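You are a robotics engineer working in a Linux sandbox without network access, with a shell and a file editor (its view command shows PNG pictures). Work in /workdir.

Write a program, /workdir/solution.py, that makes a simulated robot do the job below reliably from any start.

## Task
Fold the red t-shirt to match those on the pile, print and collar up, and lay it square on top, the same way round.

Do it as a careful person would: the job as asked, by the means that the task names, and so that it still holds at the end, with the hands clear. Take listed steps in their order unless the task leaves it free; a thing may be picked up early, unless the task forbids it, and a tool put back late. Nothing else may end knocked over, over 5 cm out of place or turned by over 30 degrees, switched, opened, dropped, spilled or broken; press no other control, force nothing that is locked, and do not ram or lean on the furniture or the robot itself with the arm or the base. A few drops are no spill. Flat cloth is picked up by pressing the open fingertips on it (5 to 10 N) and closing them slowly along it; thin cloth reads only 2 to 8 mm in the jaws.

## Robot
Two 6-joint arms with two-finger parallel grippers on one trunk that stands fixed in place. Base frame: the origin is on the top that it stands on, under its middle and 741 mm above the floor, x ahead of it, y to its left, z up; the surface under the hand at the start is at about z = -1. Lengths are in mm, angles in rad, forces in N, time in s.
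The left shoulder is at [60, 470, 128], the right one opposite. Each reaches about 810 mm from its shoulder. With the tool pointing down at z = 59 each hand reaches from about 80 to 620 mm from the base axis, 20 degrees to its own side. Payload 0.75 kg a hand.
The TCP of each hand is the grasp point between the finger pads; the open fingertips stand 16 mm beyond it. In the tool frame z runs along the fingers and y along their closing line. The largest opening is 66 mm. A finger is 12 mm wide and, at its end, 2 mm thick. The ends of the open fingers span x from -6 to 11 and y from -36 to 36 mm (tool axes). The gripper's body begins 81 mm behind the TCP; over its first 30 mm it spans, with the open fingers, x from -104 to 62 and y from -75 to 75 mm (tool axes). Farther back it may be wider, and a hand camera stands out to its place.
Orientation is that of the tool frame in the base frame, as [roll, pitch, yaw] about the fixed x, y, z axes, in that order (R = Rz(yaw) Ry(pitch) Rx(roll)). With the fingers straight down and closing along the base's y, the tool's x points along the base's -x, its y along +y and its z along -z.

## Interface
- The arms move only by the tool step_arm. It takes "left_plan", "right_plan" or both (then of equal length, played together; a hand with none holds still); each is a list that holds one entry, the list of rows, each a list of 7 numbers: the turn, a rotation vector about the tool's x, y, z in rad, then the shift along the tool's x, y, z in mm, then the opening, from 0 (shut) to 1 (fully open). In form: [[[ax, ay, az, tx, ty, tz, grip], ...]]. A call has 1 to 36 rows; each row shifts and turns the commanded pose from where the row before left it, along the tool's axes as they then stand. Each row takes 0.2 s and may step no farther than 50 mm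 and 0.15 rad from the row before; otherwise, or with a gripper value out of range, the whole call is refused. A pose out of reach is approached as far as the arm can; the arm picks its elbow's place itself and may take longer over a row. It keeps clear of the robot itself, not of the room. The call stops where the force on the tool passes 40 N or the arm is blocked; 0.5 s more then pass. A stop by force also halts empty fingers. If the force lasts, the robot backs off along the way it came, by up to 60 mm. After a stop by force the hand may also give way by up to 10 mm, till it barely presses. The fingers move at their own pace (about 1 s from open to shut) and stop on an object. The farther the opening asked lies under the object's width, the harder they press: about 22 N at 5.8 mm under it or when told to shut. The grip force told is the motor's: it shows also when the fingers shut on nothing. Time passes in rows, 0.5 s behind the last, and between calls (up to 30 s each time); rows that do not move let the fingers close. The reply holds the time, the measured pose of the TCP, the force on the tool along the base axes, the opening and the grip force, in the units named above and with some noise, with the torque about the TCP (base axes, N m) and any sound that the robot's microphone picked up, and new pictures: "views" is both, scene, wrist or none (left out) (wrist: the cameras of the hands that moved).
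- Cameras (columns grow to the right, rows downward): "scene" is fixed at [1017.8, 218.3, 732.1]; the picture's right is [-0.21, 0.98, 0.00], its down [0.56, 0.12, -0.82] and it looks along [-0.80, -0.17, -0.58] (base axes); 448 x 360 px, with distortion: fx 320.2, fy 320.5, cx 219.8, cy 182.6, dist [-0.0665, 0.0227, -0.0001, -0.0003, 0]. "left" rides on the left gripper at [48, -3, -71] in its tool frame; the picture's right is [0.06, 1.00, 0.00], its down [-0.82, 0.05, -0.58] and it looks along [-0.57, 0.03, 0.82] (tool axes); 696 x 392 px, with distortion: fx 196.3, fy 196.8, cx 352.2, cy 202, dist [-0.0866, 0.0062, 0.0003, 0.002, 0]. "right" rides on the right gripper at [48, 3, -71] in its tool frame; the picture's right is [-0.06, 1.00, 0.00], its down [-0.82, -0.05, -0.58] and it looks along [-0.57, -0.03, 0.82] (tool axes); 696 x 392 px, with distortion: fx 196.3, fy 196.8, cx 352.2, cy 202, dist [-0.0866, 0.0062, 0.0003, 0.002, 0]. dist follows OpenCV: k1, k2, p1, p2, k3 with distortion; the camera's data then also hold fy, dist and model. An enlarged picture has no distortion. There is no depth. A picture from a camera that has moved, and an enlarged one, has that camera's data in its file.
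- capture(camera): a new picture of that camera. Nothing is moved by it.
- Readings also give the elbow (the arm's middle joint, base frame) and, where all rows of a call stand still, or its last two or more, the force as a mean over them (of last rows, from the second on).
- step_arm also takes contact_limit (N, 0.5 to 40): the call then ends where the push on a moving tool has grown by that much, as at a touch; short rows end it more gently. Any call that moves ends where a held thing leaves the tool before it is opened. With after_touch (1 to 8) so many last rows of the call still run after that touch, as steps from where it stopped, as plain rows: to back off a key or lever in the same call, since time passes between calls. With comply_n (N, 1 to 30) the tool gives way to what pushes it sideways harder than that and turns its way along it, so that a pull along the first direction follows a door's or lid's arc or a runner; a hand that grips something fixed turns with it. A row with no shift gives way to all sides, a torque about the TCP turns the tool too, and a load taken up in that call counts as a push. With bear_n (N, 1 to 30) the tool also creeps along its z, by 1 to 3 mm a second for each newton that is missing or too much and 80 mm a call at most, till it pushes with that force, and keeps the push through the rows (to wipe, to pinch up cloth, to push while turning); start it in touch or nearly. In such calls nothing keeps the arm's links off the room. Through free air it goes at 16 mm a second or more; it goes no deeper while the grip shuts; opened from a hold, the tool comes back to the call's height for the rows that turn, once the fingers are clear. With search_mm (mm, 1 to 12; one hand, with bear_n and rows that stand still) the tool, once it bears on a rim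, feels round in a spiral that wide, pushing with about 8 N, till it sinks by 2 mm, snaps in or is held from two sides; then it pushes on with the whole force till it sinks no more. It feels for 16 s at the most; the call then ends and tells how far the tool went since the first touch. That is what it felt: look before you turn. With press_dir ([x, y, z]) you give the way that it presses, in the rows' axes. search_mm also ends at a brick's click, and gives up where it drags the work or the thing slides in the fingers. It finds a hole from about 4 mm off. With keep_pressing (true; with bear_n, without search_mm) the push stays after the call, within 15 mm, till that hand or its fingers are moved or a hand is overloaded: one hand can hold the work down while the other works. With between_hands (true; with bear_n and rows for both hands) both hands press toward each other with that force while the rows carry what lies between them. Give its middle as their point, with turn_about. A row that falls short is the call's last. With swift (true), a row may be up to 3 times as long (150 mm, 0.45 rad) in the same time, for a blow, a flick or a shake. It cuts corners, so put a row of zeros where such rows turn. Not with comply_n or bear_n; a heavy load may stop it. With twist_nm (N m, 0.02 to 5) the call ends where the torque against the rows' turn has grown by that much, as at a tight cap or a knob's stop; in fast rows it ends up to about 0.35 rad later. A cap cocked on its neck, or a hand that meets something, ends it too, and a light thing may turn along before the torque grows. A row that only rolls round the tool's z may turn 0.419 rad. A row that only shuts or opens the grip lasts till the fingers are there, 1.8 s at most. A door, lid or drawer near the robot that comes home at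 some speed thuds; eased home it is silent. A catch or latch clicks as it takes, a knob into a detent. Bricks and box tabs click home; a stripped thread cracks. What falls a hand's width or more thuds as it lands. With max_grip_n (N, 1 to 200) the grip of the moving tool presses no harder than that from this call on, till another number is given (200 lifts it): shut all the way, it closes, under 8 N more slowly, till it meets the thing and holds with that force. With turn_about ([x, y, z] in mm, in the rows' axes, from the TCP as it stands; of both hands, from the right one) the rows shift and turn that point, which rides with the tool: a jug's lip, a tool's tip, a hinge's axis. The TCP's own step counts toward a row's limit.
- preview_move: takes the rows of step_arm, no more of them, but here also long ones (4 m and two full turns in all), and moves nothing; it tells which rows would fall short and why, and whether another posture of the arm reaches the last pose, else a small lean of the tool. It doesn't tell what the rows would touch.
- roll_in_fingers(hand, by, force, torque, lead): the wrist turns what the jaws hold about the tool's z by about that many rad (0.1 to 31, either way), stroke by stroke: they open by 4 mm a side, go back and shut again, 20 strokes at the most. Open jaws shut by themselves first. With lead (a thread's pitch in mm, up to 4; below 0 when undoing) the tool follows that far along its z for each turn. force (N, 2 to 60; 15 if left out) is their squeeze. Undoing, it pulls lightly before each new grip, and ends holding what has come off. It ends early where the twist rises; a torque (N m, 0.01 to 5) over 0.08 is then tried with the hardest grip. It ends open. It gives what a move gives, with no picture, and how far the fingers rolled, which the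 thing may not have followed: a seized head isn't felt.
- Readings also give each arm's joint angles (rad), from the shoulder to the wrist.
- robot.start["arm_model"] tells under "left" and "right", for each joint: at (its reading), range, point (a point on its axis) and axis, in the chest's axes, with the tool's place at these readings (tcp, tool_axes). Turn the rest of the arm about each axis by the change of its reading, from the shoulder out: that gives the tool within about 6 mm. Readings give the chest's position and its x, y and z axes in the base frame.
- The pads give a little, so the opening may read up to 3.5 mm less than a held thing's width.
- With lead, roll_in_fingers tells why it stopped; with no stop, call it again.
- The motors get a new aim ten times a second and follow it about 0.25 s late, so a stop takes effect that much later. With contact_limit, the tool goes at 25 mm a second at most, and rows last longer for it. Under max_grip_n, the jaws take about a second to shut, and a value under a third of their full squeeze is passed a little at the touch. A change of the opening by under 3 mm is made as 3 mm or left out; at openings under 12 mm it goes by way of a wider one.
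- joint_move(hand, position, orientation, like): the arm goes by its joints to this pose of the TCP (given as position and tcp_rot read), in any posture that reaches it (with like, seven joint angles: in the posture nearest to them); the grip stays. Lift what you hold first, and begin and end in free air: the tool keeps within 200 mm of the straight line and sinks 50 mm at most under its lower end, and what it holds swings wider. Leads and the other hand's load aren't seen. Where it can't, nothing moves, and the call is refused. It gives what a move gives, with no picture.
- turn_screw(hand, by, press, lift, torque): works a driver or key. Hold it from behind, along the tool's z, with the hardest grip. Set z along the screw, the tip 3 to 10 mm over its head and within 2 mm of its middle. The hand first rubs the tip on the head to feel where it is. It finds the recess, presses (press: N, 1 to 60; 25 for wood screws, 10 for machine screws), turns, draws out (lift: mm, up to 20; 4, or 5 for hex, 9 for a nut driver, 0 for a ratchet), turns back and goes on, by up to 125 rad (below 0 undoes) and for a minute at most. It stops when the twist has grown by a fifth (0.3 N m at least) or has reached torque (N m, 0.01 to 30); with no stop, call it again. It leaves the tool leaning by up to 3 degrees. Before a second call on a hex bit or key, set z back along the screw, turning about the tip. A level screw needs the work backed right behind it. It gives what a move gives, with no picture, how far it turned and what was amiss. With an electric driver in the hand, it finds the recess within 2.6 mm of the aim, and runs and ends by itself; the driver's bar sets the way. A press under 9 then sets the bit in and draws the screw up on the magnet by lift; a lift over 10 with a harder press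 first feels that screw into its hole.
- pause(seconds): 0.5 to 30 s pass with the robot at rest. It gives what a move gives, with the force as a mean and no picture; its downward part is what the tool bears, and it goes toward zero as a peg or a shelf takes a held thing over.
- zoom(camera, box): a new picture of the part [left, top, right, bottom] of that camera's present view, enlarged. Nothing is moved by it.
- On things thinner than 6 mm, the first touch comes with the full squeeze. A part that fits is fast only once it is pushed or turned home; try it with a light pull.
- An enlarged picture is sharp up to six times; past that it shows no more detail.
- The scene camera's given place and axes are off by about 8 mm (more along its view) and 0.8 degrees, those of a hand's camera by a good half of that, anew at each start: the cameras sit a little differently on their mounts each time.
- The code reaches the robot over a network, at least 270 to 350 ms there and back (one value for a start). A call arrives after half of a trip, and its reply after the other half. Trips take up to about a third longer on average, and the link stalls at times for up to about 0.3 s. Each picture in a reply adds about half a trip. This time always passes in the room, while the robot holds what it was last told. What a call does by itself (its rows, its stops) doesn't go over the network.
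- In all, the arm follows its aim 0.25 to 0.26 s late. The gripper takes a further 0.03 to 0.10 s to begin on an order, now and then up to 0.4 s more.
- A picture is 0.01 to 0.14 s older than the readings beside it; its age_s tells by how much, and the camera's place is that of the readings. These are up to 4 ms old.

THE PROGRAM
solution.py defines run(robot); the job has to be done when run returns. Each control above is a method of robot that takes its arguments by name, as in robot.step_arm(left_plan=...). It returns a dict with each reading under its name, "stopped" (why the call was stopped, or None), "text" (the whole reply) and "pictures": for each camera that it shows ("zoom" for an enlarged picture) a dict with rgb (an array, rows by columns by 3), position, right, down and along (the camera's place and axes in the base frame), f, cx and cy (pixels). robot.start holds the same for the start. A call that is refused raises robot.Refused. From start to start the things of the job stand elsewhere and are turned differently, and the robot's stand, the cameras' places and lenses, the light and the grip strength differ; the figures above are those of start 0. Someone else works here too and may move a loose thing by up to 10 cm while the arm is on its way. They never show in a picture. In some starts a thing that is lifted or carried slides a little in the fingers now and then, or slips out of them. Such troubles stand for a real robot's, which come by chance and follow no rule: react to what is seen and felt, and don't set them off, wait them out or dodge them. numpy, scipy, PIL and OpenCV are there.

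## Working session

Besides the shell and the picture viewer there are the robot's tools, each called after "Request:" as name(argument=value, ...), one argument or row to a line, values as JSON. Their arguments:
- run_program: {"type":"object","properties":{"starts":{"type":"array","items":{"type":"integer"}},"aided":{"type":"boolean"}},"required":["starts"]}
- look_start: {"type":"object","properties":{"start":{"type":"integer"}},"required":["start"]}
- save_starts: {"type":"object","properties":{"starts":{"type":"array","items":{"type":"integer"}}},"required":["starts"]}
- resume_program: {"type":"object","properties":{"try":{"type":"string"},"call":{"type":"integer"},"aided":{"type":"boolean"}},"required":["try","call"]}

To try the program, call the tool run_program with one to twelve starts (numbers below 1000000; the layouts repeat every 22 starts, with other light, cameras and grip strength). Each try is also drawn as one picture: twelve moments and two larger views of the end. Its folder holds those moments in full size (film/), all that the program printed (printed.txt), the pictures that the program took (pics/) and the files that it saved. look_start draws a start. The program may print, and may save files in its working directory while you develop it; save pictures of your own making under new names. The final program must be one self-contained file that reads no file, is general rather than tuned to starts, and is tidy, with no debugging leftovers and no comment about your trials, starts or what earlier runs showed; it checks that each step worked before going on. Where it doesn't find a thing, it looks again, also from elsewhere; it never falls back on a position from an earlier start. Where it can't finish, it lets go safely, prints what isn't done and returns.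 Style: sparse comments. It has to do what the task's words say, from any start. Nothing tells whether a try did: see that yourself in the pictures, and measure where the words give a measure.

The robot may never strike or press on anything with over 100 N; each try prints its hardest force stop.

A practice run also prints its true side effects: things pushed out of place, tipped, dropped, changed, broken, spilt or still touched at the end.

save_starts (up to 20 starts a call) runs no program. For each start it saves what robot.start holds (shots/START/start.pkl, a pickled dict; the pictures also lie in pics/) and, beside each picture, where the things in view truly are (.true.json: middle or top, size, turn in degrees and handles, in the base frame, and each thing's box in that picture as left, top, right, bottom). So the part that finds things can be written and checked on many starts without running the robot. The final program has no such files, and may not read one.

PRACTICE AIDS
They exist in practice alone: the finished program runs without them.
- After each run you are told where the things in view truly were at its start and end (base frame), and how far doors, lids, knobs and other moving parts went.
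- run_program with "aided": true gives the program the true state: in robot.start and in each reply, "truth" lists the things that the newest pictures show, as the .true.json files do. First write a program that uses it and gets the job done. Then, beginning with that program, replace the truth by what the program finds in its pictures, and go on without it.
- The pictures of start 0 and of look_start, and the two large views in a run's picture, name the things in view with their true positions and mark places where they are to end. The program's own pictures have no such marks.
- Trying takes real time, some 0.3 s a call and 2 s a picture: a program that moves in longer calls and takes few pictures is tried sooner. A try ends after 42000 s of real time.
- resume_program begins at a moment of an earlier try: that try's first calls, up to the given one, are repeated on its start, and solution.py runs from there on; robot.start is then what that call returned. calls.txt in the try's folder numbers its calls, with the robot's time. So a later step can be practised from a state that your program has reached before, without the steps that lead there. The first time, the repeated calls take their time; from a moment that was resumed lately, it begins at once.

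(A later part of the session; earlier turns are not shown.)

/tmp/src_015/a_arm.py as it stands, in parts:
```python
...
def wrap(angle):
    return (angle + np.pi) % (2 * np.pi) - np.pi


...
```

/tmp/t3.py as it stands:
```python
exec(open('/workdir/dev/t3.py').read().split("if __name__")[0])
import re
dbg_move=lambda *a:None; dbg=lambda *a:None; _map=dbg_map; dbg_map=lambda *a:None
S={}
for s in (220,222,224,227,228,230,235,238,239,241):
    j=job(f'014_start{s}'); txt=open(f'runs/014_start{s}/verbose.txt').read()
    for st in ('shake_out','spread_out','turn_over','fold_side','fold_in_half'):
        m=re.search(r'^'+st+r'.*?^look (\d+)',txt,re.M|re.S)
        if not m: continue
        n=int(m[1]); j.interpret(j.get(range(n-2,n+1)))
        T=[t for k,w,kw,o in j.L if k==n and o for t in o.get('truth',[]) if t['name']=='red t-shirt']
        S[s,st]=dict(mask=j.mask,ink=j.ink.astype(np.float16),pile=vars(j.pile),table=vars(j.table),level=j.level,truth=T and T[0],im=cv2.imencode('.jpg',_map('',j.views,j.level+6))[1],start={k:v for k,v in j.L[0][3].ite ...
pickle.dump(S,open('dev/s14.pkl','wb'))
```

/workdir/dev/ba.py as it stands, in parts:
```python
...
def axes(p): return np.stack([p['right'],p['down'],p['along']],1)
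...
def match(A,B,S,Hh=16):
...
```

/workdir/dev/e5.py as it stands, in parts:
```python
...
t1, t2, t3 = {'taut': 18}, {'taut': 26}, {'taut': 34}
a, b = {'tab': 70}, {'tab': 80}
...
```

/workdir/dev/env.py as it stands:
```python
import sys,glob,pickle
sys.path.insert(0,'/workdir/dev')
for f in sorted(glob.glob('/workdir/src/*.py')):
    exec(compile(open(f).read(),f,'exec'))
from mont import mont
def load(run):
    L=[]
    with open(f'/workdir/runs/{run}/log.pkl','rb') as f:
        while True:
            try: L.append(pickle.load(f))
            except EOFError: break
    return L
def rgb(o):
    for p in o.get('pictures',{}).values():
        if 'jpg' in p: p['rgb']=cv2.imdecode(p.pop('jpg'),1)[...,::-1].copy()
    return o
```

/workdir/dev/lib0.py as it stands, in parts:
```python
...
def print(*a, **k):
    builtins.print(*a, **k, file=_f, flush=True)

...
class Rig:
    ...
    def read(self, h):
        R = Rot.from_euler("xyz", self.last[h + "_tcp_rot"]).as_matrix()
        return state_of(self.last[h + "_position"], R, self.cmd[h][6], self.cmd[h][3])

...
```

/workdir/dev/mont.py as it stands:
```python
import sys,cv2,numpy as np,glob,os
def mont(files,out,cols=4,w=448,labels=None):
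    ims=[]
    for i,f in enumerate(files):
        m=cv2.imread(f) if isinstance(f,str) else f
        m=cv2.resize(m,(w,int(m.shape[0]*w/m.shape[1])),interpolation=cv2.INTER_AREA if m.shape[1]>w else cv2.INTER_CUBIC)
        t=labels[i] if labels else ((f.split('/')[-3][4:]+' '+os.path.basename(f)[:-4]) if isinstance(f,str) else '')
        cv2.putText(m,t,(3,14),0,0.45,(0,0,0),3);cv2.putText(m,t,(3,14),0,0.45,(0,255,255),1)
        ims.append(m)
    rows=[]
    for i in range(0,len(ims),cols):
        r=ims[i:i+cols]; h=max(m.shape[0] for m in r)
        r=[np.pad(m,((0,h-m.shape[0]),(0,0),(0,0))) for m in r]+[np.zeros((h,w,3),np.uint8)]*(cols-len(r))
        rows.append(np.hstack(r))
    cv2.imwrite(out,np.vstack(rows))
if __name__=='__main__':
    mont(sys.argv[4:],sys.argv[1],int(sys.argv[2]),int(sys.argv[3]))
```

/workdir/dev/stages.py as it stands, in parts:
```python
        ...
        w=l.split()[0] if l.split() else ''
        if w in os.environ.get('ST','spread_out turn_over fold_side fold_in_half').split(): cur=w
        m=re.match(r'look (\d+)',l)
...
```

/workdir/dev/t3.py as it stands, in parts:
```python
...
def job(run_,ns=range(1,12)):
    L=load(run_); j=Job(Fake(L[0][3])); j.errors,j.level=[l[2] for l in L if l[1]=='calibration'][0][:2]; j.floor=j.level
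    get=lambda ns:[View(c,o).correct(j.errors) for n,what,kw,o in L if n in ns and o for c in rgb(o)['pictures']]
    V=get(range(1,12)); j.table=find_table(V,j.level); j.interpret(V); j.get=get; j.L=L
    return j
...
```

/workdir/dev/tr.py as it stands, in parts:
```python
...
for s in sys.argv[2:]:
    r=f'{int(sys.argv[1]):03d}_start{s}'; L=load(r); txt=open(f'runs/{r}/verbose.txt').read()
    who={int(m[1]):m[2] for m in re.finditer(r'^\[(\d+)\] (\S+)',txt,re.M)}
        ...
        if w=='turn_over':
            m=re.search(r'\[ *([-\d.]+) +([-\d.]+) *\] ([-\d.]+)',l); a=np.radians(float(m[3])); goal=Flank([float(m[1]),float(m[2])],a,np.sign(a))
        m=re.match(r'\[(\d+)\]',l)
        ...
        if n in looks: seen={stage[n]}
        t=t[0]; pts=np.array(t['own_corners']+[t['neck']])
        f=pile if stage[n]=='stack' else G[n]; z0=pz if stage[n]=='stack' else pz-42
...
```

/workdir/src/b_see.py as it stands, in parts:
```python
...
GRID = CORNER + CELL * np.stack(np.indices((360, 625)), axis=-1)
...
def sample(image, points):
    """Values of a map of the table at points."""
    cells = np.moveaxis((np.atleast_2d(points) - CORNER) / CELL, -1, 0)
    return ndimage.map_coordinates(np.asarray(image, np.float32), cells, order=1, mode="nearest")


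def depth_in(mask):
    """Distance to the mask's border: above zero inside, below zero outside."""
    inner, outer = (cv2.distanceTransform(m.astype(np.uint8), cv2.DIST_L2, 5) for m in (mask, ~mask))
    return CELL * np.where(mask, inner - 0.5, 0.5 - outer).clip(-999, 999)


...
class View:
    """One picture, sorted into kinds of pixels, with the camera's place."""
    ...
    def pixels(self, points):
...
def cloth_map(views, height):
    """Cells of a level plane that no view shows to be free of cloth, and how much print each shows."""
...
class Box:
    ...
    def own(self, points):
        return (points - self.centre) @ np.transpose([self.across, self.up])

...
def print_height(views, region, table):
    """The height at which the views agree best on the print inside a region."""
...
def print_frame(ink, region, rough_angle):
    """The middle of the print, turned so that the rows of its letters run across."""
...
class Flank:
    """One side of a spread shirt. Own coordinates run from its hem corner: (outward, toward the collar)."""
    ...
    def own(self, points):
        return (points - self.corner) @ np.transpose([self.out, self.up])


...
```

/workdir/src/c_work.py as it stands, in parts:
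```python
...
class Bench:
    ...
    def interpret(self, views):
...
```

```bash
cd /workdir && cat > dev/q1.py <<'E'
exec(open('/workdir/dev/t3.py').read().split("if __name__")[0])
import re
_d=dbg; dbg=lambda *a:None
ims=[];labs=[]
for s in sys.argv[2:]:
    r=f'{int(sys.argv[1]):03d}_start{s}'; j=job(r); txt=open(f'runs/{r}/verbose.txt').read(); cur=None; seq=[]
    for l in txt.splitlines():
        w=l.split()[0] if l.split() else ''
        if w in 'spread_out turn_over fold_side fold_in_half'.split(): cur=w
        if w=='turn_over':
            m=re.search(r'\[ *([-\d.]+) +([-\d.]+) *\] ([-\d.]+)',l); a=np.radians(float(m[3])); goal=Flank([float(m[1]),float(m[2])],a,np.sign(a))
        m=re.match(r'look (\d+)',l)
        if m and cur: seq.append((cur,int(m[1]))); cur=None
    print('==',s)
    for st,n in seq:
        j.interpret(j.get((n-2,n-1,n))); t=[t for l in j.L if l[0]==n and l[3] for t in l[3]['truth'] if t['name']=='red t-shirt'][0]; P=np.array(t['own_corners']+[t['neck']])[:,:2]
        if st=='spread_out': print(' hem',np.linalg.norm(P[0]-P[1]).round(),'corner depth',sample(depth_in(j.mask),P).round()); continue
        o,u=goal.own(GRID[j.mask]).T
        if st=='fold_in_half':
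            h=print_height(j.views,depth_in(j.mask)>30,j.level); ink=cloth_map(j.views,h)[1]; f=print_frame(ink,j.mask,goal.angle+np.pi); a,b=f.own(GRID[j.mask]).T
            print(' packet h',round(h-j.level),'ang',np.degrees(wrap(f.angle-goal.angle-np.pi)).round(),[(v,a[abs(b-v)<4].min().round(),a[abs(b-v)<4].max().round()) for v in(-40,20,80,120)].__repr__().replace('np.float64',''),'neck',f.own(P[4]).round(),'len',b[abs(a)<20].min().round(),b.max().round())
        else: print(' ',st,*[f"{v}:{o[abs(u-v)<4].max():.0f}/{o[abs(u-v)<4].min():.0f}" for v in(30,130,230,330,410)],'neck',goal.own(P[4]).round())
E
python3 dev/q1.py 16 440 444 447 451 > /tmp/o1 & python3 dev/q1.py 16 452 460 449 453 > /tmp/o2; wait; cat /tmp/o1 /tmp/o2; grep -h "^look 11 " runs/016_*/verbose.txt | cut -c1-100
```

```text
== 440
 hem 315.0 corner depth [ 4. -6. 18. 16. -2.]
  turn_over 30:17/-239 130:17/-242 230:15/-244 330:11/-319 410:16/-268 neck [-78. 448.]
  fold_side 30:2/-203 130:9/-197 230:12/-188 330:9/-188 410:16/-195 neck [-93. 447.]
 packet h 24 ang 10.0 [(-40, (-124.0), (88.0)), (20, (-118.0), (94.0)), (80, (-108.0), (102.0)), (120, (-102.0), (104.0))] neck [ -0. 136.] len -93.0 150.0
== 444
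 hem 321.0 corner depth [  -1.   -4. -127.    5.    3.]
  turn_over 30:25/-224 130:22/-235 230:17/-244 330:14/-329 410:10/-253 neck [-81. 454.]
  fold_side 30:8/-181 130:11/-184 230:11/-187 330:9/-193 410:8/-205 neck [-95. 452.]
 packet h 22 ang 2.0 [(-40, (-126.0), (83.0)), (20, (-121.0), (90.0)), (80, (-109.0), (94.0)), (120, (-111.0), (98.0))] neck [ -4. 144.] len -95.0 153.0
== 447
 hem 322.0 corner depth [ 5. -4.  5. 10.  3.]
  turn_over 30:30/-222 130:29/-227 230:28/-231 330:26/-306 410:25/-253 neck [-69. 469.]
  fold_side 30:14/-180 130:17/-179 230:18/-180 330:16/-181 410:13/-187 neck [-81. 464.]
 packet h 24 ang 4.0 [(-40, (-125.0), (82.0)), (20, (-121.0), (85.0)), (80, (-115.0), (84.0)), (120, (-101.0), (79.0))] neck [-15. 136.] len -99.0 157.0
== 451
 hem 296.0 corner depth [ 5. 14. 13. 14. -1.]
  turn_over 30:16/-239 130:24/-242 230:26/-243 330:22/-309 410:25/-245 neck [-62. 459.]
  fold_side 30:6/-191 130:16/-191 230:20/-188 330:20/-185 410:21/-190 neck [-69. 456.]
 packet h 22 ang 8.0 [(-40, (-126.0), (92.0)), (20, (-119.0), (96.0)), (80, (-111.0), (96.0)), (120, (-113.0), (92.0))] neck [ -2. 153.] len -89.0 164.0
== 452
 hem 319.0 corner depth [-2. 19. 10. 11. -4.]
  turn_over 30:25/-227 130:26/-235 230:25/-241 330:20/-326 410:18/-242 neck [-72. 446.]
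  fold_side 30:8/-191 130:17/-189 230:17/-192 330:15/-195 410:16/-202 neck [-82. 440.]
 packet h 26 ang 8.0 [(-40, (-124.0), (93.0)), (20, (-114.0), (98.0)), (80, (-104.0), (98.0)), (120, (-101.0), (107.0))] neck [ 21. 132.] len -100.0 151.0
== 460
 hem 330.0 corner depth [-6.  3.  9.  9. -3.]
  turn_over 30:22/-240 130:20/-248 230:18/-250 330:16/-324 410:18/-266 neck [-71. 454.]
  fold_side 30:5/-187 130:9/-181 230:10/-181 330:6/-181 410:8/-193 neck [-85. 448.]
 packet h 30 ang 11.0 [(-40, (-117.0), (87.0)), (20, (-105.0), (100.0)), (80, (-89.0), (109.0)), (120, (-82.0), (106.0))] neck [ 23. 126.] len -93.0 149.0
== 449
 hem 318.0 corner depth [-0. -2. 10.  8.  5.]
  turn_over 30:34/-247 130:37/-259 230:37/-269 330:42/-354 410:39/-229 neck [-117.  453.]
  turn_over 30:25/-222 130:24/-233 230:20/-239 330:12/-320 410:11/-230 neck [-92. 444.]
  fold_side 30:13/-182 130:22/-176 230:31/-167 330:37/-165 410:47/-162 neck [-53. 448.]
 packet h 36 ang -7.0 [(-40, (-73.0), (136.0)), (20, (-78.0), (131.0)), (80, (-83.0), (124.0)), (120, (-86.0), (120.0))] neck [ 10. 147.] len -86.0 160.0
== 453
 hem 327.0 corner depth [ 4.  3. 15.  9. -4.]
  turn_over 30:37/-246 130:26/-259 230:17/-308 330:11/-328 410:13/-204 neck [-96. 444.]
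  turn_over 30:25/-227 130:17/-243 230:15/-255 330:10/-343 410:10/-250 neck [-107.  455.]
  fold_side 30:15/-185 130:11/-183 230:9/-188 330:2/-201 410:-1/-205 neck [-128.  451.]
 packet h 26 ang 1.0 [(-40, (-103.0), (110.0)), (20, (-109.0), (109.0)), (80, (-112.0), (102.0)), (120, (-108.0), (96.0))] neck [ 15. 158.] len -74.0 163.0
look 11 area 28025.0 pile [289. 250.] 169.0 205 224 36 [ -1. -58.]
look 11 area 27856.25 pile [177. 213.] -171.0 202 222 34 [ -1. -58.]
look 11 area 28237.5 pile [398. 348.] -159.0 204 225 36 [  0. -60.]
look 11 area 27600.0 pile [316. 113.] 174.0 205 225 36 [ -1. -59.]
look 11 area 28843.75 pile [191. 262.] -155.0 204 227 38 [ -0. -57.]
look 11 area 27937.5 pile [301. 173.] -165.0 201 224 36 [ -0. -61.]
look 11 area 28225.0 pile [ 211. -263.] -16.0 200 221 36 [ -4. -55.]
look 11 area 28181.25 pile [321. 450.] 180.0 206 220 38 [ -1. -59.]
look 11 area 27987.5 pile [351. 446.] 176.0 208 226 38 [  1. -59.]
look 11 area 28075.0 pile [ 156. -246.] -35.0 207 224 36 [ -3. -57.]
look 11 area 26050.0 pile [291. 278.] -164.0 202 225 36 [  0. -60.]
look 11 area 28337.5 pile [276. 302.] 171.0 203 221 38 [ -3. -56.]
```

```bash
cd /workdir && ST="fold_in_half stack" python3 dev/tr.py 16 440 444 447 451 452 460 449 453; python3 - <<'E'
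exec(open('/workdir/dev/env.py').read())
L=load('016_start440'); print(L[-1][3]['truth'])
E
```

```text
== 440
59 fold_in_h [-137,264,16] [-63,270,8] [-111,326,12] [-160,372,14] [-88,243,2] top 46 [[-184,262],[-170,467],[29,458],[16,227]]
72 stack [-54,85,8] [27,64,6] [-19,12,10] [-76,-26,8] [-5,96,6] top 44 [[123,-101],[101,118],[-109,80],[-77,-117]]
== 444
68 fold_in_h [-147,285,14] [-86,298,6] [-134,310,22] [-104,346,12] [-87,254,2] top 40 [[-202,267],[-209,479],[-9,492],[2,249]]
81 stack [-55,73,8] [13,58,6] [-36,35,24] [-10,14,12] [-3,91,2] top 40 [[123,-116],[95,105],[-119,86],[-89,-129]]
== 447
68 fold_in_h [-132,295,10] [-66,308,12] [-114,344,22] [-150,409,10] [-73,259,8] top 50 [[-164,278],[-173,492],[30,486],[9,252]]
82 stack [-64,69,6] [13,49,10] [-39,23,12] [-75,-45,14] [-2,100,2] top 40 [[-87,-133],[117,-118],[92,102],[-104,77]]
== 451
59 fold_in_h [-137,312,10] [-63,312,10] [-75,415,4] [-165,393,14] [-94,270,2] top 38 [[-206,297],[-191,513],[28,494],[-14,258]]
88 stack [-39,82,8] [28,58,12] [17,-38,4] [-82,4,10] [8,99,2] top 40 [[110,-126],[85,105],[-110,99],[-115,-115]]
== 452
59 fold_in_h [-139,301,12] [-69,313,16] [-82,357,16] [-116,390,10] [-80,276,2] top 42 [[-196,293],[-195,501],[15,491],[10,265]]
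88 stack [-54,85,18] [26,60,14] [10,17,14] [-23,3,10] [4,98,2] top 36 [[-101,-120],[114,-118],[99,111],[-113,87]]
== 460
60 fold_in_h [-104,290,10] [-42,295,14] [-107,337,24] [-101,389,16] [-56,271,2] top 46 [[-151,277],[-161,490],[41,485],[22,239]]
81 stack [-65,69,10] [14,57,10] [-48,10,24] [-53,-28,18] [-22,89,2] top 40 [[113,-113],[71,112],[-127,69],[-86,-138]]
== 449
76 fold_in_h [-39,312,8] [-136,299,8] [-58,373,12] [-109,340,16] [-63,270,2] top 40 [[38,491],[-166,499],[-162,287],[29,258]]
119 stack [-31,64,6] [64,71,6] [-9,-5,6] [40,32,16] [-12,103,2] top 40 [[-108,-119],[98,-126],[87,92],[-110,103]]
== 453
77 fold_in_h [-74,330,6] [-168,275,6] [-87,391,8] [-59,358,18] [-122,262,8] top 48 [[-4,492],[-213,477],[-197,271],[-4,272]]
106 stack [-22,55,6] [80,89,6] [-16,-17,4] [-40,26,16] [30,113,2] top 42 [[-108,-109],[106,-109],[100,97],[-90,114]]
[{'name': 'red t-shirt', 'centre': [297.0, 252.0, 54.0], 'corners': [[409.0, 349.0, 45.0], [189.0, 365.0, 41.0], [190.0, 152.0, 54.0], [390.0, 149.0, 60.0]], 'top_z': 83.0, 'own_corners': [[195.0, 207.0, 48.0], [230.0, 283.0, 46.0], [273.0, 228.0, 49.0], [300.0, 166.0, 48.0]], 'lies_open': 0.27, 'neck': [193.0, 257.0, 45.0]}, {'name': 'folded red t-shirt', 'centre': [288.0, 245.0, 29.0], 'size': [215.0, 244.0, 21.0], 'yaw': 80.0, 'tilt': 0, 'foot_top_z': [18.0, 39.0]}, {'name': 'folded red t-shirt', 'centre': [279.0, 250.0, 8.0], 'size': [215.0, 244.0, 21.0], 'yaw': 78.0, 'tilt': 0, 'foot_top_z': [-4.0, 20.0]}]
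```

View /workdir/runs/016_start444/film.png

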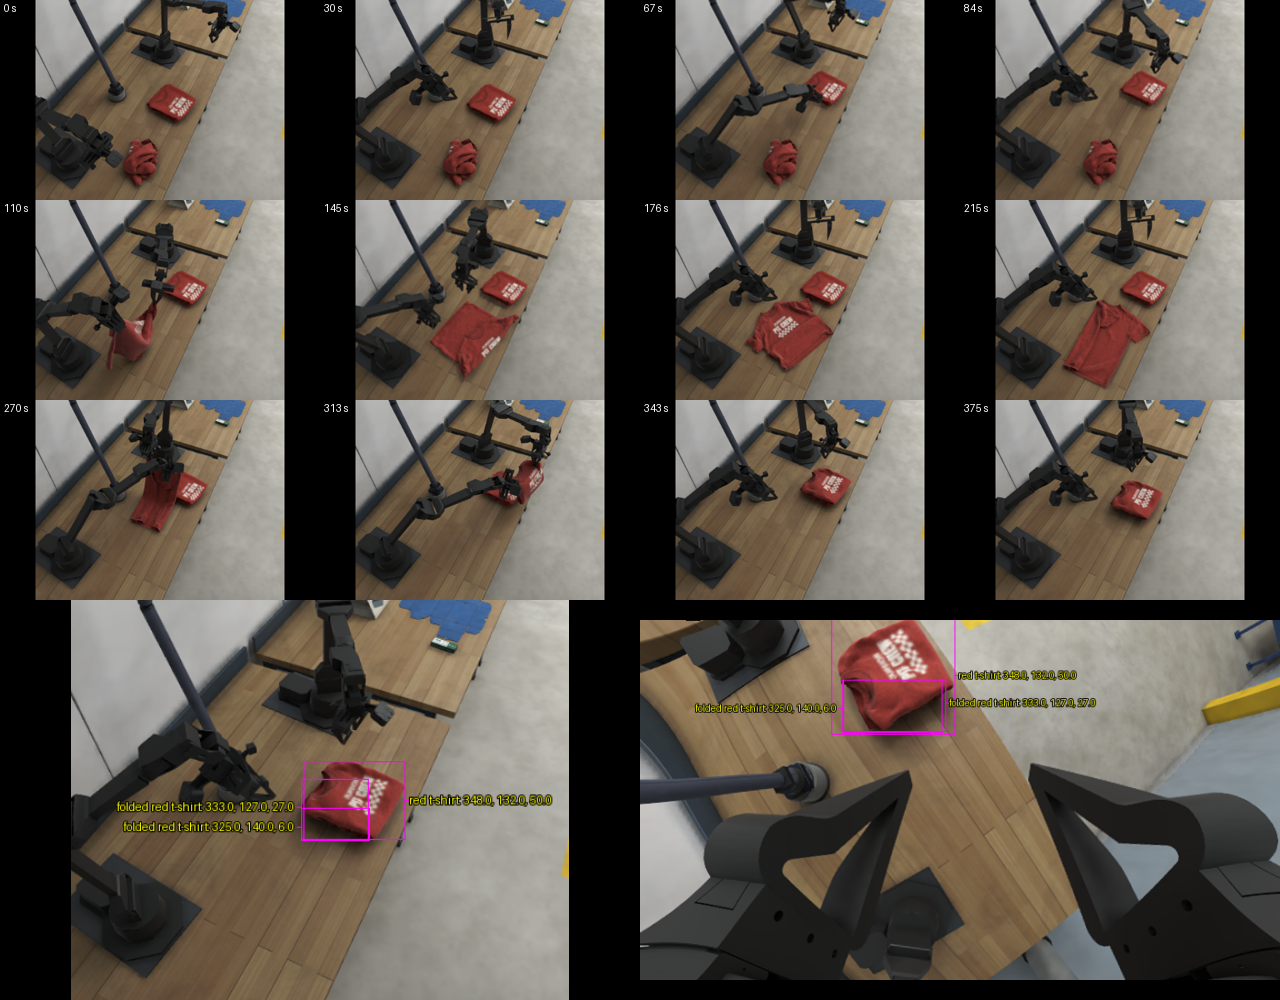

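```bash
cd /workdir && ls runs/016_start444/film | tail -4; for s in 440 444 460 451; do sed -n '/^stack/,/^TOP/p' runs/016_start$s/verbose.txt | grep -v tour | cut -c1-210; done; cat dev/pics.py
```

```text
08_270s.png
09_313s.png
10_343s.png
11_375s.png
stack [235.19352563 -48.79990407] 4.991641660703783 209.53315656861568 225.25773061024873 -2.0453129106173207 {'left': np.float64(103.79613275654187), 'right': np.float64(-102.90390861582809)}
plan 0.68 0 [] {'left': [162.7, -125.38, -2.16, -1.29, 0.25, -0.14, 0.76], 'right': [336.4, -75.57, -2.16, 1.85, -0.19, -0.06, 0.76]}
[60] pinch<take t=263.8 real=2311 rows=29 | l [ 163 -125  123] e[-1  1 -4] F[ 0 11 -3] w51.0 | r [336 -76 123] e[ 2 -2 -1] F[-6 -8 -2] w51.0
[61] pinch<take t=266.1 real=2322 rows=4 | l [ 163 -125   17] e[-3  1  0] F[ 0 -1  2] w51.0 | r [336 -76  17] e[4 0 3] F[2 1 3] w51.0
[62] pinch<take t=270.5 real=2436 rows=17 | l [ 179 -122   22] e[ -5   5 -12] F[-1  4 -1] w5.2 | r [319 -80  21] e[ -1  -3 -12] F[ 2 -1 -3] w5.8
[63] carry<handle t=276.2 real=2648 rows=24 | l [439 304 240] e[-3 -1  0] F[-6  0 -4] w5.0 | r [407 144 240] e[-1  0 -5] F[ -6 -10  -4] w5.2
[64] carry<handle t=279.5 real=2723 rows=9 | l [278 336  97] e[1 0 2] F[ 5 -2  0] w5.0 | r [246 176  97] e[1 2 4] F[0 0 0] w5.2
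[65] carry<handle t=282.6 real=2777 rows=7 | l [256 340  53] e[-1  1  3] F[ 5 -2  0] w5.0 | r [224 180  53] e[12 -2 -8] F[2 3 2] w5.2
[66] let_go<handle t=286.0 real=2824 rows=10 | l [263 376 183] e[-4 -1 -3] F[ 0  0 -3] w30.0 | r [215 135 183] e[  2   1 -16] F[ 0 -2 -2] w29.2
look 72 area 0.0 pile [290. 251.] 169.0 206 225 36 [ -2. -57.]
TOP [4. 0.] 210 210 6.0 68.0 [26. 36.] 15.0
stack [253.49579735 -27.72079661] 4.869468613064179 209.06711166126195 234.2041866097831 -1.841055739224676 {'left': np.float64(105.09233170213246), 'right': np.float64(-97.81886029102702)}
plan 0.28 0 [] {'left': [169.84, -88.26, -4.42, -1.41, 0.2, 0.03, 0.76], 'right': [344.58, -60.59, -4.42, 1.73, -0.2, -0.03, 0.76]}
[69] pinch<take t=299.9 real=2289 rows=28 | l [170 -88 121] e[ 7  2 -6] F[-2 12 -2] w51.1 | r [345 -61 121] e[ 2 -4  0] F[-6 -7 -3] w49.7
[70] pinch<take t=302.1 real=2295 rows=4 | l [170 -88  15] e[ 6  3 -6] F[ 0 -1  2] w51.1 | r [345 -61  15] e[3 0 4] F[1 1 2] w49.7
[71] pinch<take t=307.0 real=2419 rows=17 | l [180 -88  21] e[  4   4 -14] F[-1  7 -1] w7.2 | r [327 -63  18] e[  0  -3 -11] F[ 3  5 -1] w4.7
[72] carry<handle t=312.7 real=2605 rows=24 | l [468 318 227] e[-3 -2 -4] F[-6  0 -3] w7.2 | r [450 155 227] e[ 0 -2 -7] F[-7 -9 -2] w4.3
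[73] carry<handle t=315.9 real=2688 rows=9 | l [316 335  95] e[ 1 -1 -5] F[ 6 -2 -1] w7.2 | r [298 173  95] e[5 1 0] F[-2 -3  0] w4.3
[74] carry<handle t=318.8 real=2749 rows=7 | l [294 338  51] e[ 2 -3  0] F[ 5 -2  0] w5.0 | r [276 175  51] e[15 -2 -7] F[3 5 2] w4.3
[75] let_go<handle t=322.1 real=2796 rows=9 | l [298 373 190] e[-1 -2 -6] F[ 1  0 -2] w30.2 | r [268 128 190] e[  2   0 -18] F[-1 -2 -2] w29.5
look 81 area 0.0 pile [325. 252.] 174.0 207 224 36 [ -1. -59.]
TOP [  4. -10.] 218 229 7.0 62.0 [29. 25.] 18.0
stack [220.50260892 -31.04340758] 4.9218284906240095 199.65925891445335 221.86827171760422 -2.0122975404552688 {'left': np.float64(100.2866699463421), 'right': np.float64(-96.72635507854494)}
plan 0.48 0 [] {'left': [148.16, -110.52, -0.96, -1.36, 0.22, -0.06, 0.76], 'right': [315.44, -74.97, -0.96, 1.78, -0.2, -0.04, 0.76]}
[69] pinch<take t=297.8 real=2134 rows=28 | l [ 148 -111  124] e[ -1   3 -10] F[-1 13 -3] w49.9 | r [315 -75 124] e[ 0 -8  3] F[-5 -8 -3] w50.9
[70] pinch<take t=300.3 real=2145 rows=4 | l [ 148 -111   18] e[ 0  0 -4] F[ 0 -2  3] w49.9 | r [315 -75  18] e[ 1 -5  6] F[1 1 2] w50.9
[71] pinch<take t=304.6 real=2254 rows=17 | l [ 163 -108   24] e[ -3   4 -16] F[-2  3  0] w4.5 | r [300 -74  22] e[ -2 -10  -9] F[ 2  3 -2] w6.4
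[72] carry<handle t=310.3 real=2403 rows=24 | l [424 293 236] e[-2  0 -5] F[-5  2 -3] w3.8 | r [387 138 236] e[ 0 -5 -2] F[-1 -3  0] w6.4
[73] carry<handle t=313.6 real=2517 rows=9 | l [272 329 100] e[ 2 -1 -7] F[ 6 -4 -1] w3.8 | r [235 174 100] e[ 1 -7  1] F[-4 -8 -1] w6.4
[74] carry<handle t=316.6 real=2619 rows=7 | l [250 334  56] e[ 1  0 -1] F[ 4 -1 -1] w3.8 | r [213 179  56] e[ 1 -7  0] F[ -2 -12  -1] w6.4
[75] let_go<handle t=320.0 real=2682 rows=10 | l [259 369 195] e[-1  1 -8] F[ 1  0 -2] w29.8 | r [203 135 196] e[  1  -8 -18] F[ 0  0 -3] w29.4
look 81 area 0.0 pile [278. 246.] 167.0 203 218 38 [ -2. -56.]
TOP [ -4. -19.] 200 195 8.0 70.0 [19. 16.] 22.0
stack [235.49621673 -12.37124533] 4.991641660703783 213.7284252707413 237.31134949179267 -2.0147949031236267 {'left': np.float64(103.3599460739509), 'right': np.float64(-102.57267858578899)}
plan 0.28 0 [] {'left': [163.71, -89.84, -8.51, -1.29, 0.19, 0.06, 0.76], 'right': [336.67, -40.25, -8.51, 1.85, -0.19, -0.06, 0.76]}
[76] pinch<take t=324.4 real=2315 rows=29 | l [164 -90 116] e[ 2  0 -1] F[-1 12 -3] w50.9 | r [337 -40 116] e[ 2 -1  2] F[ -7 -10  -3] w50.9
[77] pinch<take t=326.6 real=2322 rows=4 | l [164 -90  10] e[ 1 -4  5] F[ 0 -1  2] w50.9 | r [337 -40  10] e[2 1 7] F[1 1 2] w50.9
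[78] pinch<take t=331.6 real=2454 rows=17 | l [177 -83  12] e[ 1  0 -3] F[-1  9 -2] w5.0 | r [321 -45  13] e[ 0 -3 -8] F[ 0  0 -2] w7.0
[79] carry<handle t=337.3 real=2644 rows=24 | l [469 316 230] e[-4 -1  0] F[-7  1 -4] w4.9 | r [442 155 230] e[-2 -1 -2] F[-6 -9 -3] w6.5
[80] carry<handle t=340.5 real=2711 rows=9 | l [313 342  92] e[ 1 -2 -1] F[ 6 -2 -1] w4.7 | r [286 181  92] e[ 1 -1  3] F[-7 -9 -1] w6.5
[81] carry<handle t=343.4 real=2767 rows=7 | l [291 346  48] e[ 1 -3  1] F[ 5 -1  0] w4.9 | r [264 185  48] e[ 1 -1  3] F[ -4 -12  -1] w6.1
[82] let_go<handle t=346.8 real=2810 rows=10 | l [297 381 188] e[-3 -1 -6] F[ 0 -1 -4] w29.9 | r [254 137 187] e[  0   0 -16] F[ 0  1 -2] w29.2
look 88 area 0.0 pile [325. 257.] 171.0 206 219 38 [ -3. -57.]
TOP [  1. -12.] 217 218 0.0 64.0 [20. 20.] 13.0
"""python3 dev/pics.py cols width run_start:call:cam[,call:cam..] ..."""
exec(open('/workdir/dev/env.py').read())
ims=[];labs=[]
for a in sys.argv[3:]:
    r,rest=a.split(':',1); run,s=r.split('_')
    L={n:o for n,w,k,o in load(f'{int(run):03d}_start{s}') if o}
    for it in rest.split(','):
        n,c=it[:-1],it[-1]; n=int(n)
        if n<0: n=max(L)+1+n
        c={'s':'scene','l':'left','r':'right','z':'zoom'}[c]
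        o=rgb(L[n])
        if c not in o['pictures']: continue
        im=o['pictures'][c]['rgb'][...,::-1].copy()
        if c=='scene': im=cv2.resize(im[40:292],(696,392),interpolation=cv2.INTER_CUBIC)
        if c=='zoom': im=cv2.resize(im,(696,392))
        ims.append(im); labs.append(f'{s} {n}{c[0]}')
mont(ims,'/workdir/pics/a.png',int(sys.argv[1]),int(sys.argv[2]),labs)
```

```bash
cd /workdir && sed -n '/^shake_out/,/^box/p' runs/016_start458/verbose.txt | head -12 | cut -c1-200; sed -n '/^spread_out/,/^pairs/p' runs/016_start443/verbose.txt | grep -v tour| head -19 | cut -c1-200; python3 dev/pics.py 4 480 16_458:15l,15r,18s,19s,20s,24s,24r,20r 16_443:28s,29s,29r,33r,37s,37r,38s,42r
```

```text
shake_out [187.5 -67.5] -20.0 4
plan 1.64 0 [] {'left': [419.13, -164.16, -1.65, -1.25, 0.25, -0.76, 0.72], 'right': [460.7, -342.76, -1.65, 2.34, -0.21, 0.22, 0.72]}
[15] pinch<take t=64.6 real=133 rows=18 | l [ 419 -164  123] e[-1  0 -5] F[-8 10  0] w46.9 | r [ 461 -343  123] e[-2 -3 -2] F[-7 -1 -1] w46.9
[16] pinch<take t=67.0 real=150 rows=4 | l [ 419 -164   12] e[-1 -2  5] F[ 1 -2  2] w46.9 | r [ 461 -343   12] e[ 3 -1  2] F[1 1 2] w46.9
[17] pinch<take t=70.6 real=233 rows=8 | l [ 419 -163   13] e[-6 -9  1] F[  6 -11   4] w6.8 | r [ 458 -342   23] e[ -4  -1 -13] F[ 1  0 -4] w3.4
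[18] carry<shake_out t=74.4 real=327 rows=14 | l [320 -83 249] e[  4  -3 -18] F[  6 -12   3] w6.7 | r [ 320 -337  388] e[ 2  2 -4] F[-4 -1 -5] w3.2
[19] shake_out<next_step t=78.7 real=419 rows=14 | l [320 -24 216] e[ -7 -10  -8] F[  7 -15   6] w6.7 | r [ 320 -396  420] e[ 2  8 -5] F[ 0  6 -7] w3.2
[20] carry<shake_out t=85.6 real=561 rows=30 | l [534  38  10] e[-12 -16   4] F[-5  0  4] w6.5 | r [ 386 -371   10] e[2 6 3] F[2 3 1] w3.0
[21] let_go<shake_out t=88.9 real=621 rows=9 | l [526  45 139] e[ -2  -1 -25] F[ 1 -2 -2] w29.4 | r [ 386 -371  138] e[ 0  0 -8] F[ 1  1 -2] w30.0
[22] tour<look t=92.0 real=624 rows=11 | l [420 280 280] e[  4   0 -11] F[ 1 -1 -2] w65.9 | r [ 420 -280  280] e[ 1  0 -2] F[-6 -3 -5] w65.9
[23] tour<look t=94.4 real=627 rows=5 | l [210 280 290] e[ 6 -1 -3] F[ 3 -3  3] w65.9 | r [ 210 -280  290] e[ 5  5 -1] F[2 3 2] w65.9
[24] tour<look t=99.1 real=632 rows=16 | l [300 200 410] e[-1  4 -5] F[-4  3 -5] w65.9 | r [ 300 -200  410] e[-2 -1 -4] F[-4 -2 -4] w65.9
spread_out [142.5 -37.5] -15.0 390 8 285
plan 0.13 0 [] {'left': [260.68, 84.31, -3.37, 1.21, 0.06, -0.02, 0.62], 'right': [170.97, -183.01, -3.37, 1.21, 0.06, -0.02, 0.62]}
[25] pinch<take t=116.1 real=730 rows=24 | l [261  84 122] e[ 3  7 -2] F[-2  4  0] w40.8 | r [ 171 -183  122] e[ 4 -2  1] F[1 1 3] w40.3
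[26] pinch<take t=118.4 real=732 rows=4 | l [261  84  12] e[4 1 3] F[1 0 2] w40.8 | r [ 171 -183   12] e[2 0 1] F[0 1 2] w40.3
[27] pinch<take t=121.7 real=804 rows=8 | l [258  83  21] e[  1   8 -11] F[ 0 -1 -4] w2.7 | r [ 169 -183   25] e[ 0 -6 -9] F[ 0  0 -4] w3.1
[28] carry<handle t=125.6 real=920 rows=15 | l [179 100 477] e[ 4 -7 -8] F[ 0 -2  2] w2.7 | r [ 106 -175  477] e[-6  3 -6] F[ -1  -3 -10] w3.1
[29] carry<handle t=132.8 real=1105 rows=27 | l [528   7  12] e[ 0  7 -5] F[ 3 -2  1] w2.7 | r [ 454 -268   12] e[-3  0 -4] F[-5 -2  1] w3.1
[30] let_go<handle t=136.5 real=1171 rows=11 | l [551  11 147] e[  1   9 -31] F[ 2 -2 -4] w29.8 | r [ 493 -279  149] e[ -3   0 -13] F[ 0  1 -3] w30.1
look 33 area 135062.5 pile [397. 349.] -158.0 208 225 36 [ -2. -59.]
box [315. -80.] 73.0 409 339 0.98 ink 10531.25
flanks [([461.0, -300.0], -198, 1, 8, 334, 412, 1), ([565.0, 20.0], 161, -1, 13, 333, 420, 1)]
turn_over 66.09070933319391 [ 232.5 -412.5] 102.0 38 60 444
plan 0.93 0 [] {'right': [533.51, -39.76, -3.37, 1.24, 0.07, 0.4, 0.62], 'left': [170.98, 80.55, -3.37, 1.0, 0.05, -0.03, 0.65]}
[34] pinch<take t=154.3 real=1193 rows=24 | l [171  81 122] e[ 2  5 -1] F[-1  5  0] w44.5 | r [534 -40 122] e[-2  0 -3] F[-9 -6 -2] w40.0
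[35] pinch<take t=156.6 real=1201 rows=4 | l [171  81  12] e[ 2 -1  1] F[ 0 -1  2] w44.5 | r [534 -40  12] e[2 1 1] F[2 2 3] w40.0
[36] pinch<take t=164.3 real=1371 rows=8 | l [170  81  23] e[  3   6 -11] F[ 0 -2 -4] w2.7 | r [532 -40  18] e[ -5   0 -12] F[-5 -3 -2] w4.2
[37] carry<handle t=168.9 real=1441 rows=18 | l [338  51 396] e[ 3  1 -8] F[ 2 -7  5] w2.6 | r [ 424 -352  396] e[ 2  8 -7] F[ 2  2 -1] w4.1
[38] carry<handle t=176.8 real=1553 rows=32 | l [143   9  13] e[ 4 -5  2] F[ 0 -3  3] w2.6 | r [ 229 -394   13] e[0 0 1] F[4 2 0] w4.1
[39] let_go<handle t=184.8 real=1694 rows=9 | l [138  34 150] e[  3   0 -16] F[ 1  0 -3] w29.6 | r [ 234 -418  150] e[-4  0 -5] F[-1  0 -3] w30.1
```

View /workdir/pics/a.png

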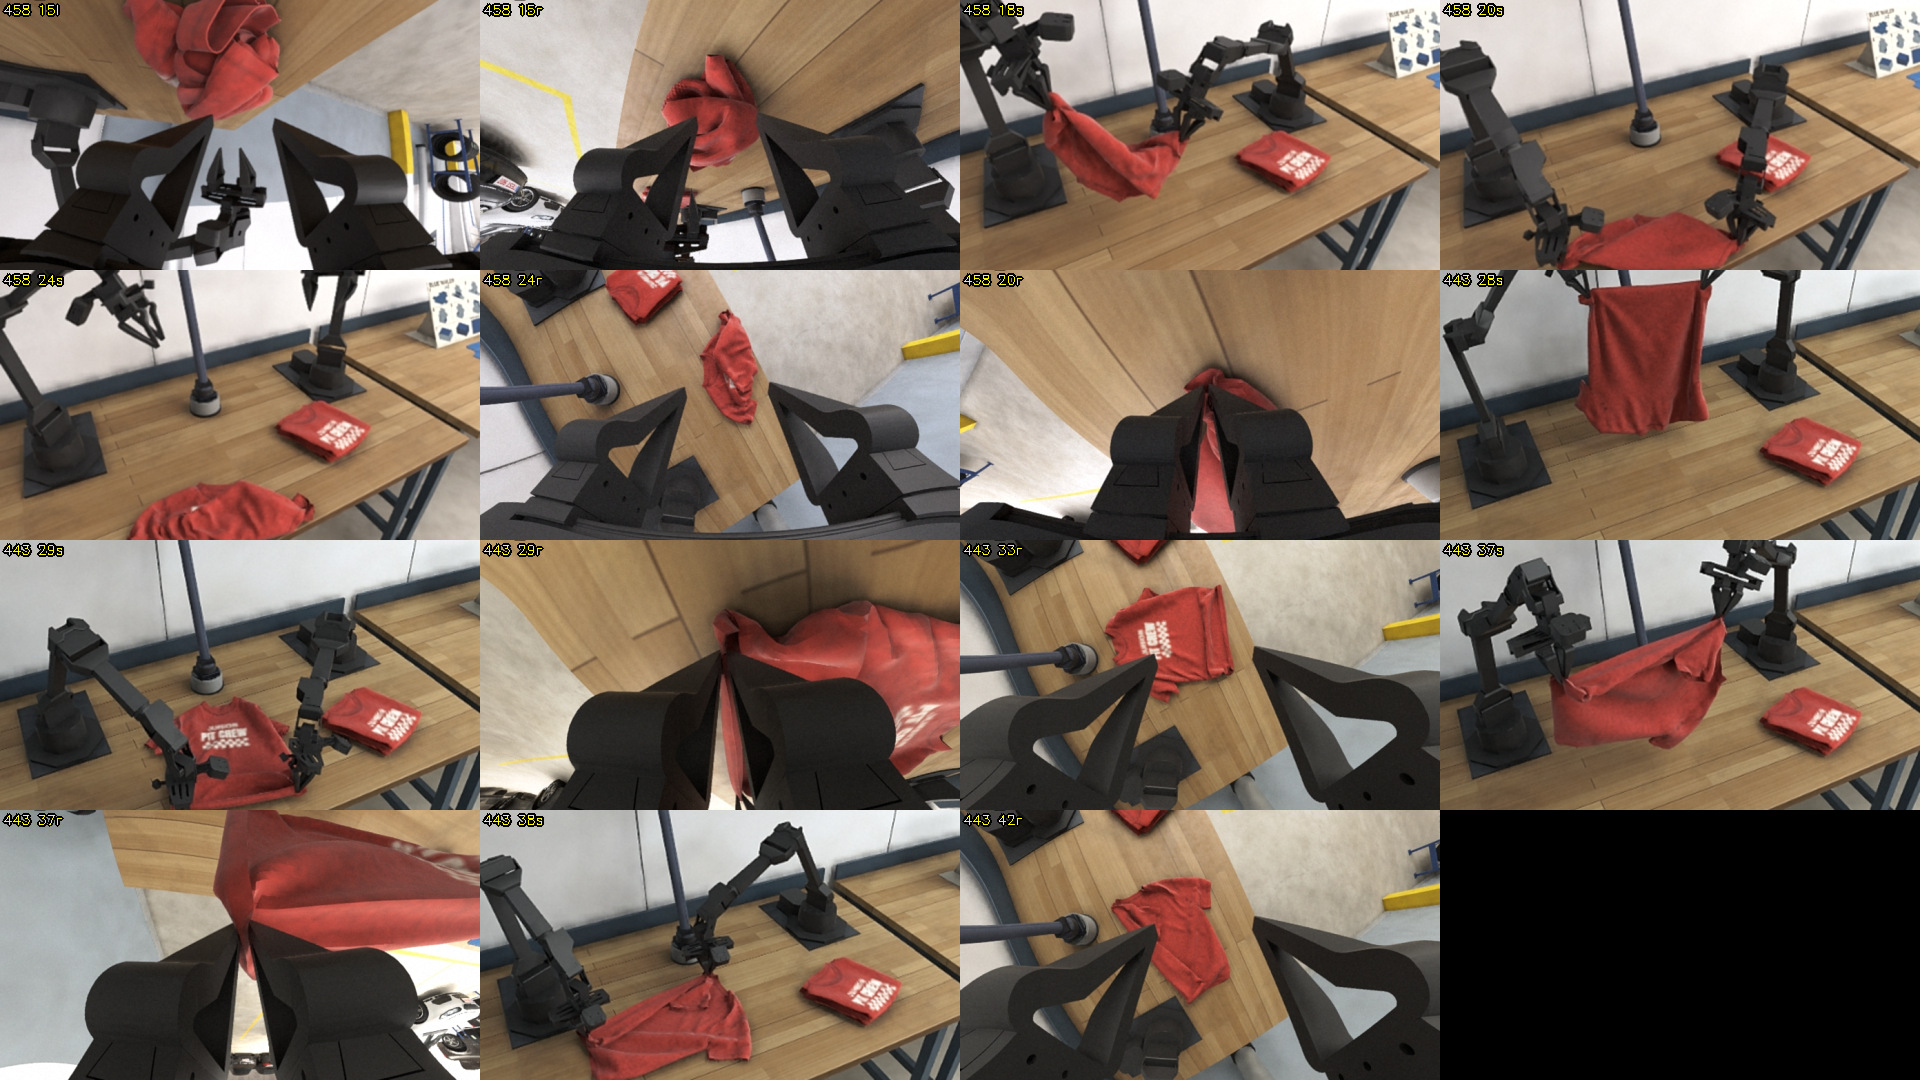

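```bash
cd /workdir && cat > dev/widths.py <<'E'
import re,glob,sys,collections
T=collections.defaultdict(list)
for run in sys.argv[1:]:
  for d in sorted(glob.glob(f'/workdir/runs/{int(run):03d}_*')):
    cur=None; got=True
    for l in open(d+'/verbose.txt'):
        w=l.split()[0] if l.split() else ''
        if w in('shake_out','spread_out','turn_over','fold_side','fold_in_half','stack','draw_in'): cur=w; got=False
        if 'carry<' in l and not got:
            T[cur].append(d.split('start')[1]+':'+'/'.join(re.findall(r' w([\d.]+)',l))); got=True
for k,v in T.items(): print(k,*v)
E
python3 dev/widths.py 15 16; python3 - <<'E'
exec(open('/workdir/dev/env.py').read())
ims=[];labs=[]
for s,n in((443,34),(451,34),(452,34),(440,34),(460,34),(446,34)):
    L={k:o for k,w,_,o in load(f'016_start{s}') if o}
    im=rgb(L[n])['pictures']['right']['rgb'][...,::-1]; ims.append(im[:300,130:570].copy()); labs.append(str(s))
mont(ims,'/workdir/pics/a.png',3,600,labs)
E
```

```text
shake_out 330:3.9/3.9 330:3.1/2.7 330:3.5/4.7 331:3.4/2.5 333:4.3/3.8 334:3.3/3.3 336:4.4/2.6 336:3.7/4.1 336:6.3/3.7 337:4.3/2.5 339:4.2/4.2 341:4.3/3.1 341:3.1/3.5 341:3.5/2.3 342:4.1/3.4 344:4.2/3.4 346:5.2/4.8 346:3.0/4.4 346:2.6/2.6 347:4.8/3.4 440:4.0/5.2 441:6.1/3.0 441:2.6/3.5 443:4.4/3.7 443:4.4/3.4 444:3.2/3.2 446:5.3/3.4 446:4.3/4.3 446:3.4/4.3 446:4.3/6.5 447:3.4/3.2 449:5.9/3.5 451:4.3/4.0 452:4.1/3.4 453:3.3/3.3 458:6.7/3.2 458:6.3/3.4 458:3.2/2.9 458:3.0/3.2 460:3.5/3.8
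spread_out 330:2.3/2.0 330:3.1/2.3 331:3.8/3.2 333:2.4/3.6 334:2.2/2.2 336:3.0/3.3 336:3.3/3.3 337:2.5/2.5 339:2.8/2.8 341:3.1/3.1 342:2.7/3.1 344:3.1/2.1 346:3.0/2.2 347:3.1/2.5 440:2.8/2.5 441:3.0/3.2 441:2.9/4.5 443:2.7/3.1 443:3.1/4.1 444:2.9/2.9 446:2.8/3.7 447:3.2/2.4 449:2.9/2.9 451:2.3/2.5 452:2.4/2.7 453:2.6/3.1 458:3.0/2.7 460:3.2/2.9
turn_over 330:2.3/2.3 331:2.3/2.5 333:2.4/2.9 334:2.2/2.6 336:2.2/3.3 337:2.3/2.2 339:2.2/3.6 341:2.3/2.7 341:2.3/3.1 342:2.4/2.4 344:2.1/3.4 346:2.2/2.2 347:2.2/2.8 440:2.2/3.0 441:2.2/2.2 441:2.2/2.6 443:2.6/4.1 443:2.4/2.6 444:2.9/2.5 446:2.2/3.1 447:2.6/2.6 449:3.1/4.0 449:3.1/2.4 451:2.9/3.1 452:2.4/3.1 453:3.3/2.9 453:3.3/2.2 458:3.0/3.6 460:2.2/2.2
draw_in 330:5.1 342:3.9 346:3.3 346:3.0 449:3.3
fold_side 331:4.1/2.9 333:3.8/2.9 334:4.1/2.2 337:3.4/2.9 342:3.7/2.7 344:4.0/2.1 347:4.2/2.5 440:3.5/3.0 444:2.5/2.5 446:3.1/2.8 447:2.2/2.2 449:2.2/2.4 451:2.3/2.2 452:3.1/2.4 453:2.2/3.3 460:2.9/2.6
fold_in_half 331:3.2/4.3 333:4.2/4.6 334:4.1/5.9 337:4.3/3.8 342:3.7/3.1 344:2.5/2.5 347:4.2/3.6 440:4.0/3.5 444:4.7/3.6 447:4.6/4.0 449:3.7/3.7 451:5.6/4.0 452:3.7/5.1 453:4.4/4.4 460:3.8/3.8
stack 331:6.7/2.2 333:6.9/6.1 334:4.8/3.3 337:3.8/5.0 342:4.4/6.6 344:7.6/6.5 347:4.2/7.6 440:5.0/5.2 444:7.2/4.3 447:5.6/4.6 449:6.6/4.8 451:4.9/6.5 452:6.1/5.1 453:6.2/6.6 460:3.8/6.4
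```

View /workdir/pics/a.png

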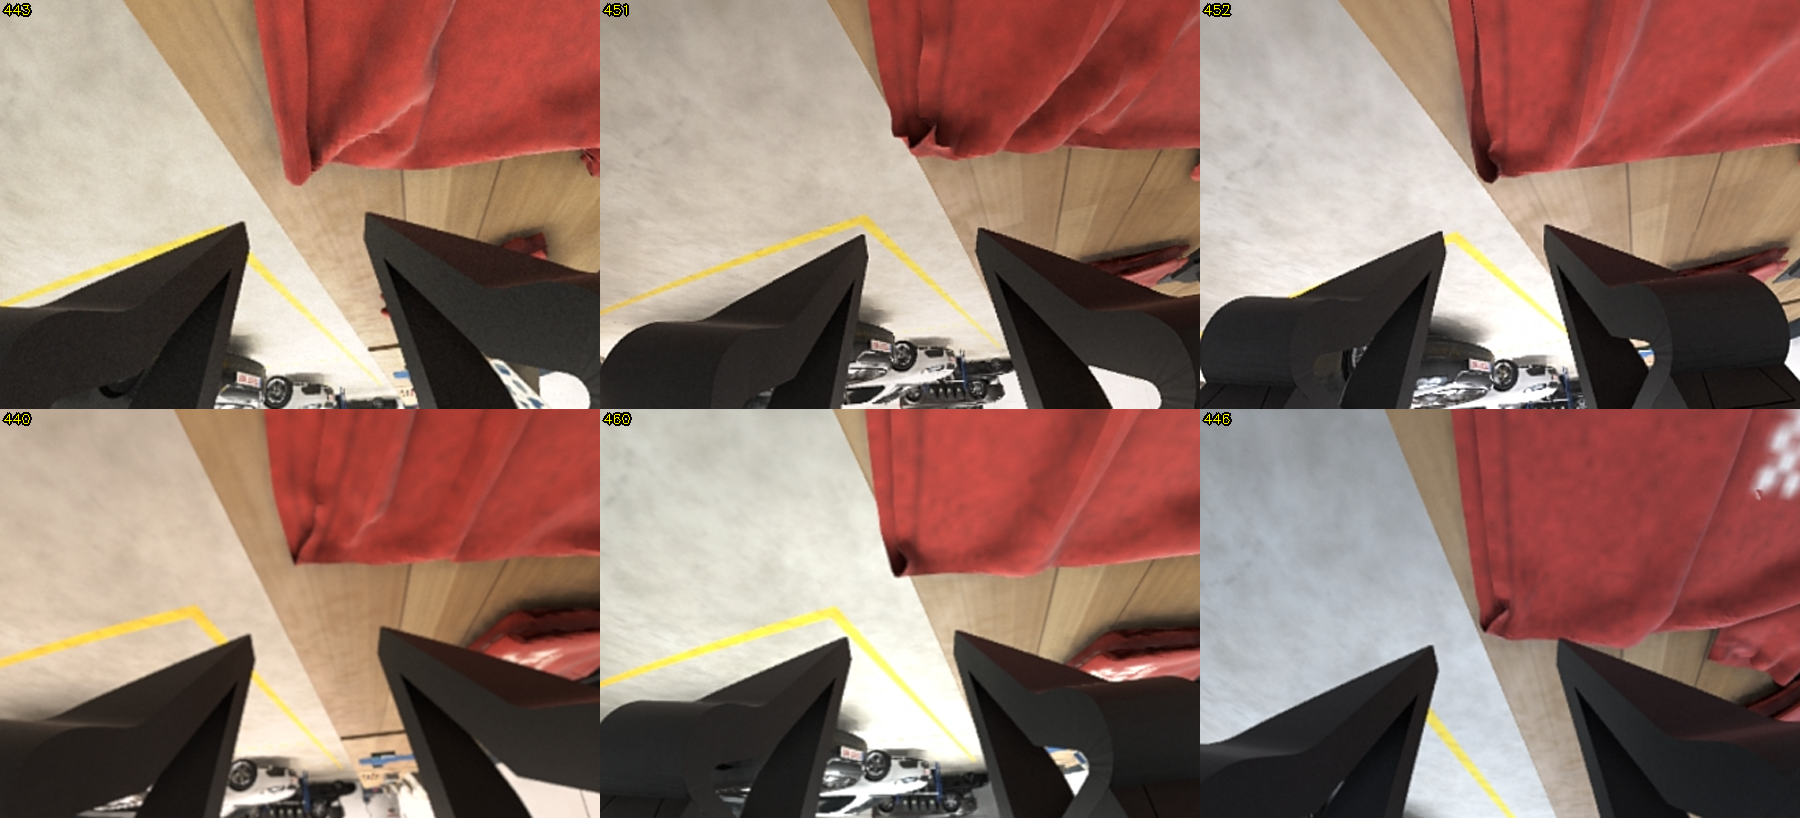

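```bash
cd /workdir && python3 - <<'E'
exec(open('/workdir/dev/env.py').read())
import re
ims=[];labs=[]
for s in (440,444,451,452,453,460):
    txt=open(f'runs/016_start{s}/verbose.txt').read(); n=int(re.findall(r'^look (\d+)[^\n]*\nTOP',txt,re.M)[0])
    L={k:o for k,w,_,o in load(f'016_start{s}') if o}
    c=np.array([t for t in L[n]['truth'] if t['name']=='red t-shirt'][0]['centre'])
    for k,cam in ((n-3,'scene'),(n-5,'right' if s!=453 else 'left'),(n-2,None),(n,None)):
        o=rgb(L[k]); cam=cam or list(o['pictures'])[0]; v=View(cam,o); u,w=v.pixels(c[None]); r=int(170*v.data['f']/((c-v.position)@v.axes[:,2]))
        im=cv2.copyMakeBorder(v.data['rgb'][...,::-1].copy(),400,400,400,400,0); u,w=int(u[0])+400,int(w[0])+400
        ims.append(cv2.resize(im[w-r:w+r,u-r:u+r],(400,400),interpolation=cv2.INTER_CUBIC)); labs.append(f'{s} {k}')
mont(ims,'/workdir/pics/a.png',8,240,labs)
E
```

```text
(no output)
```

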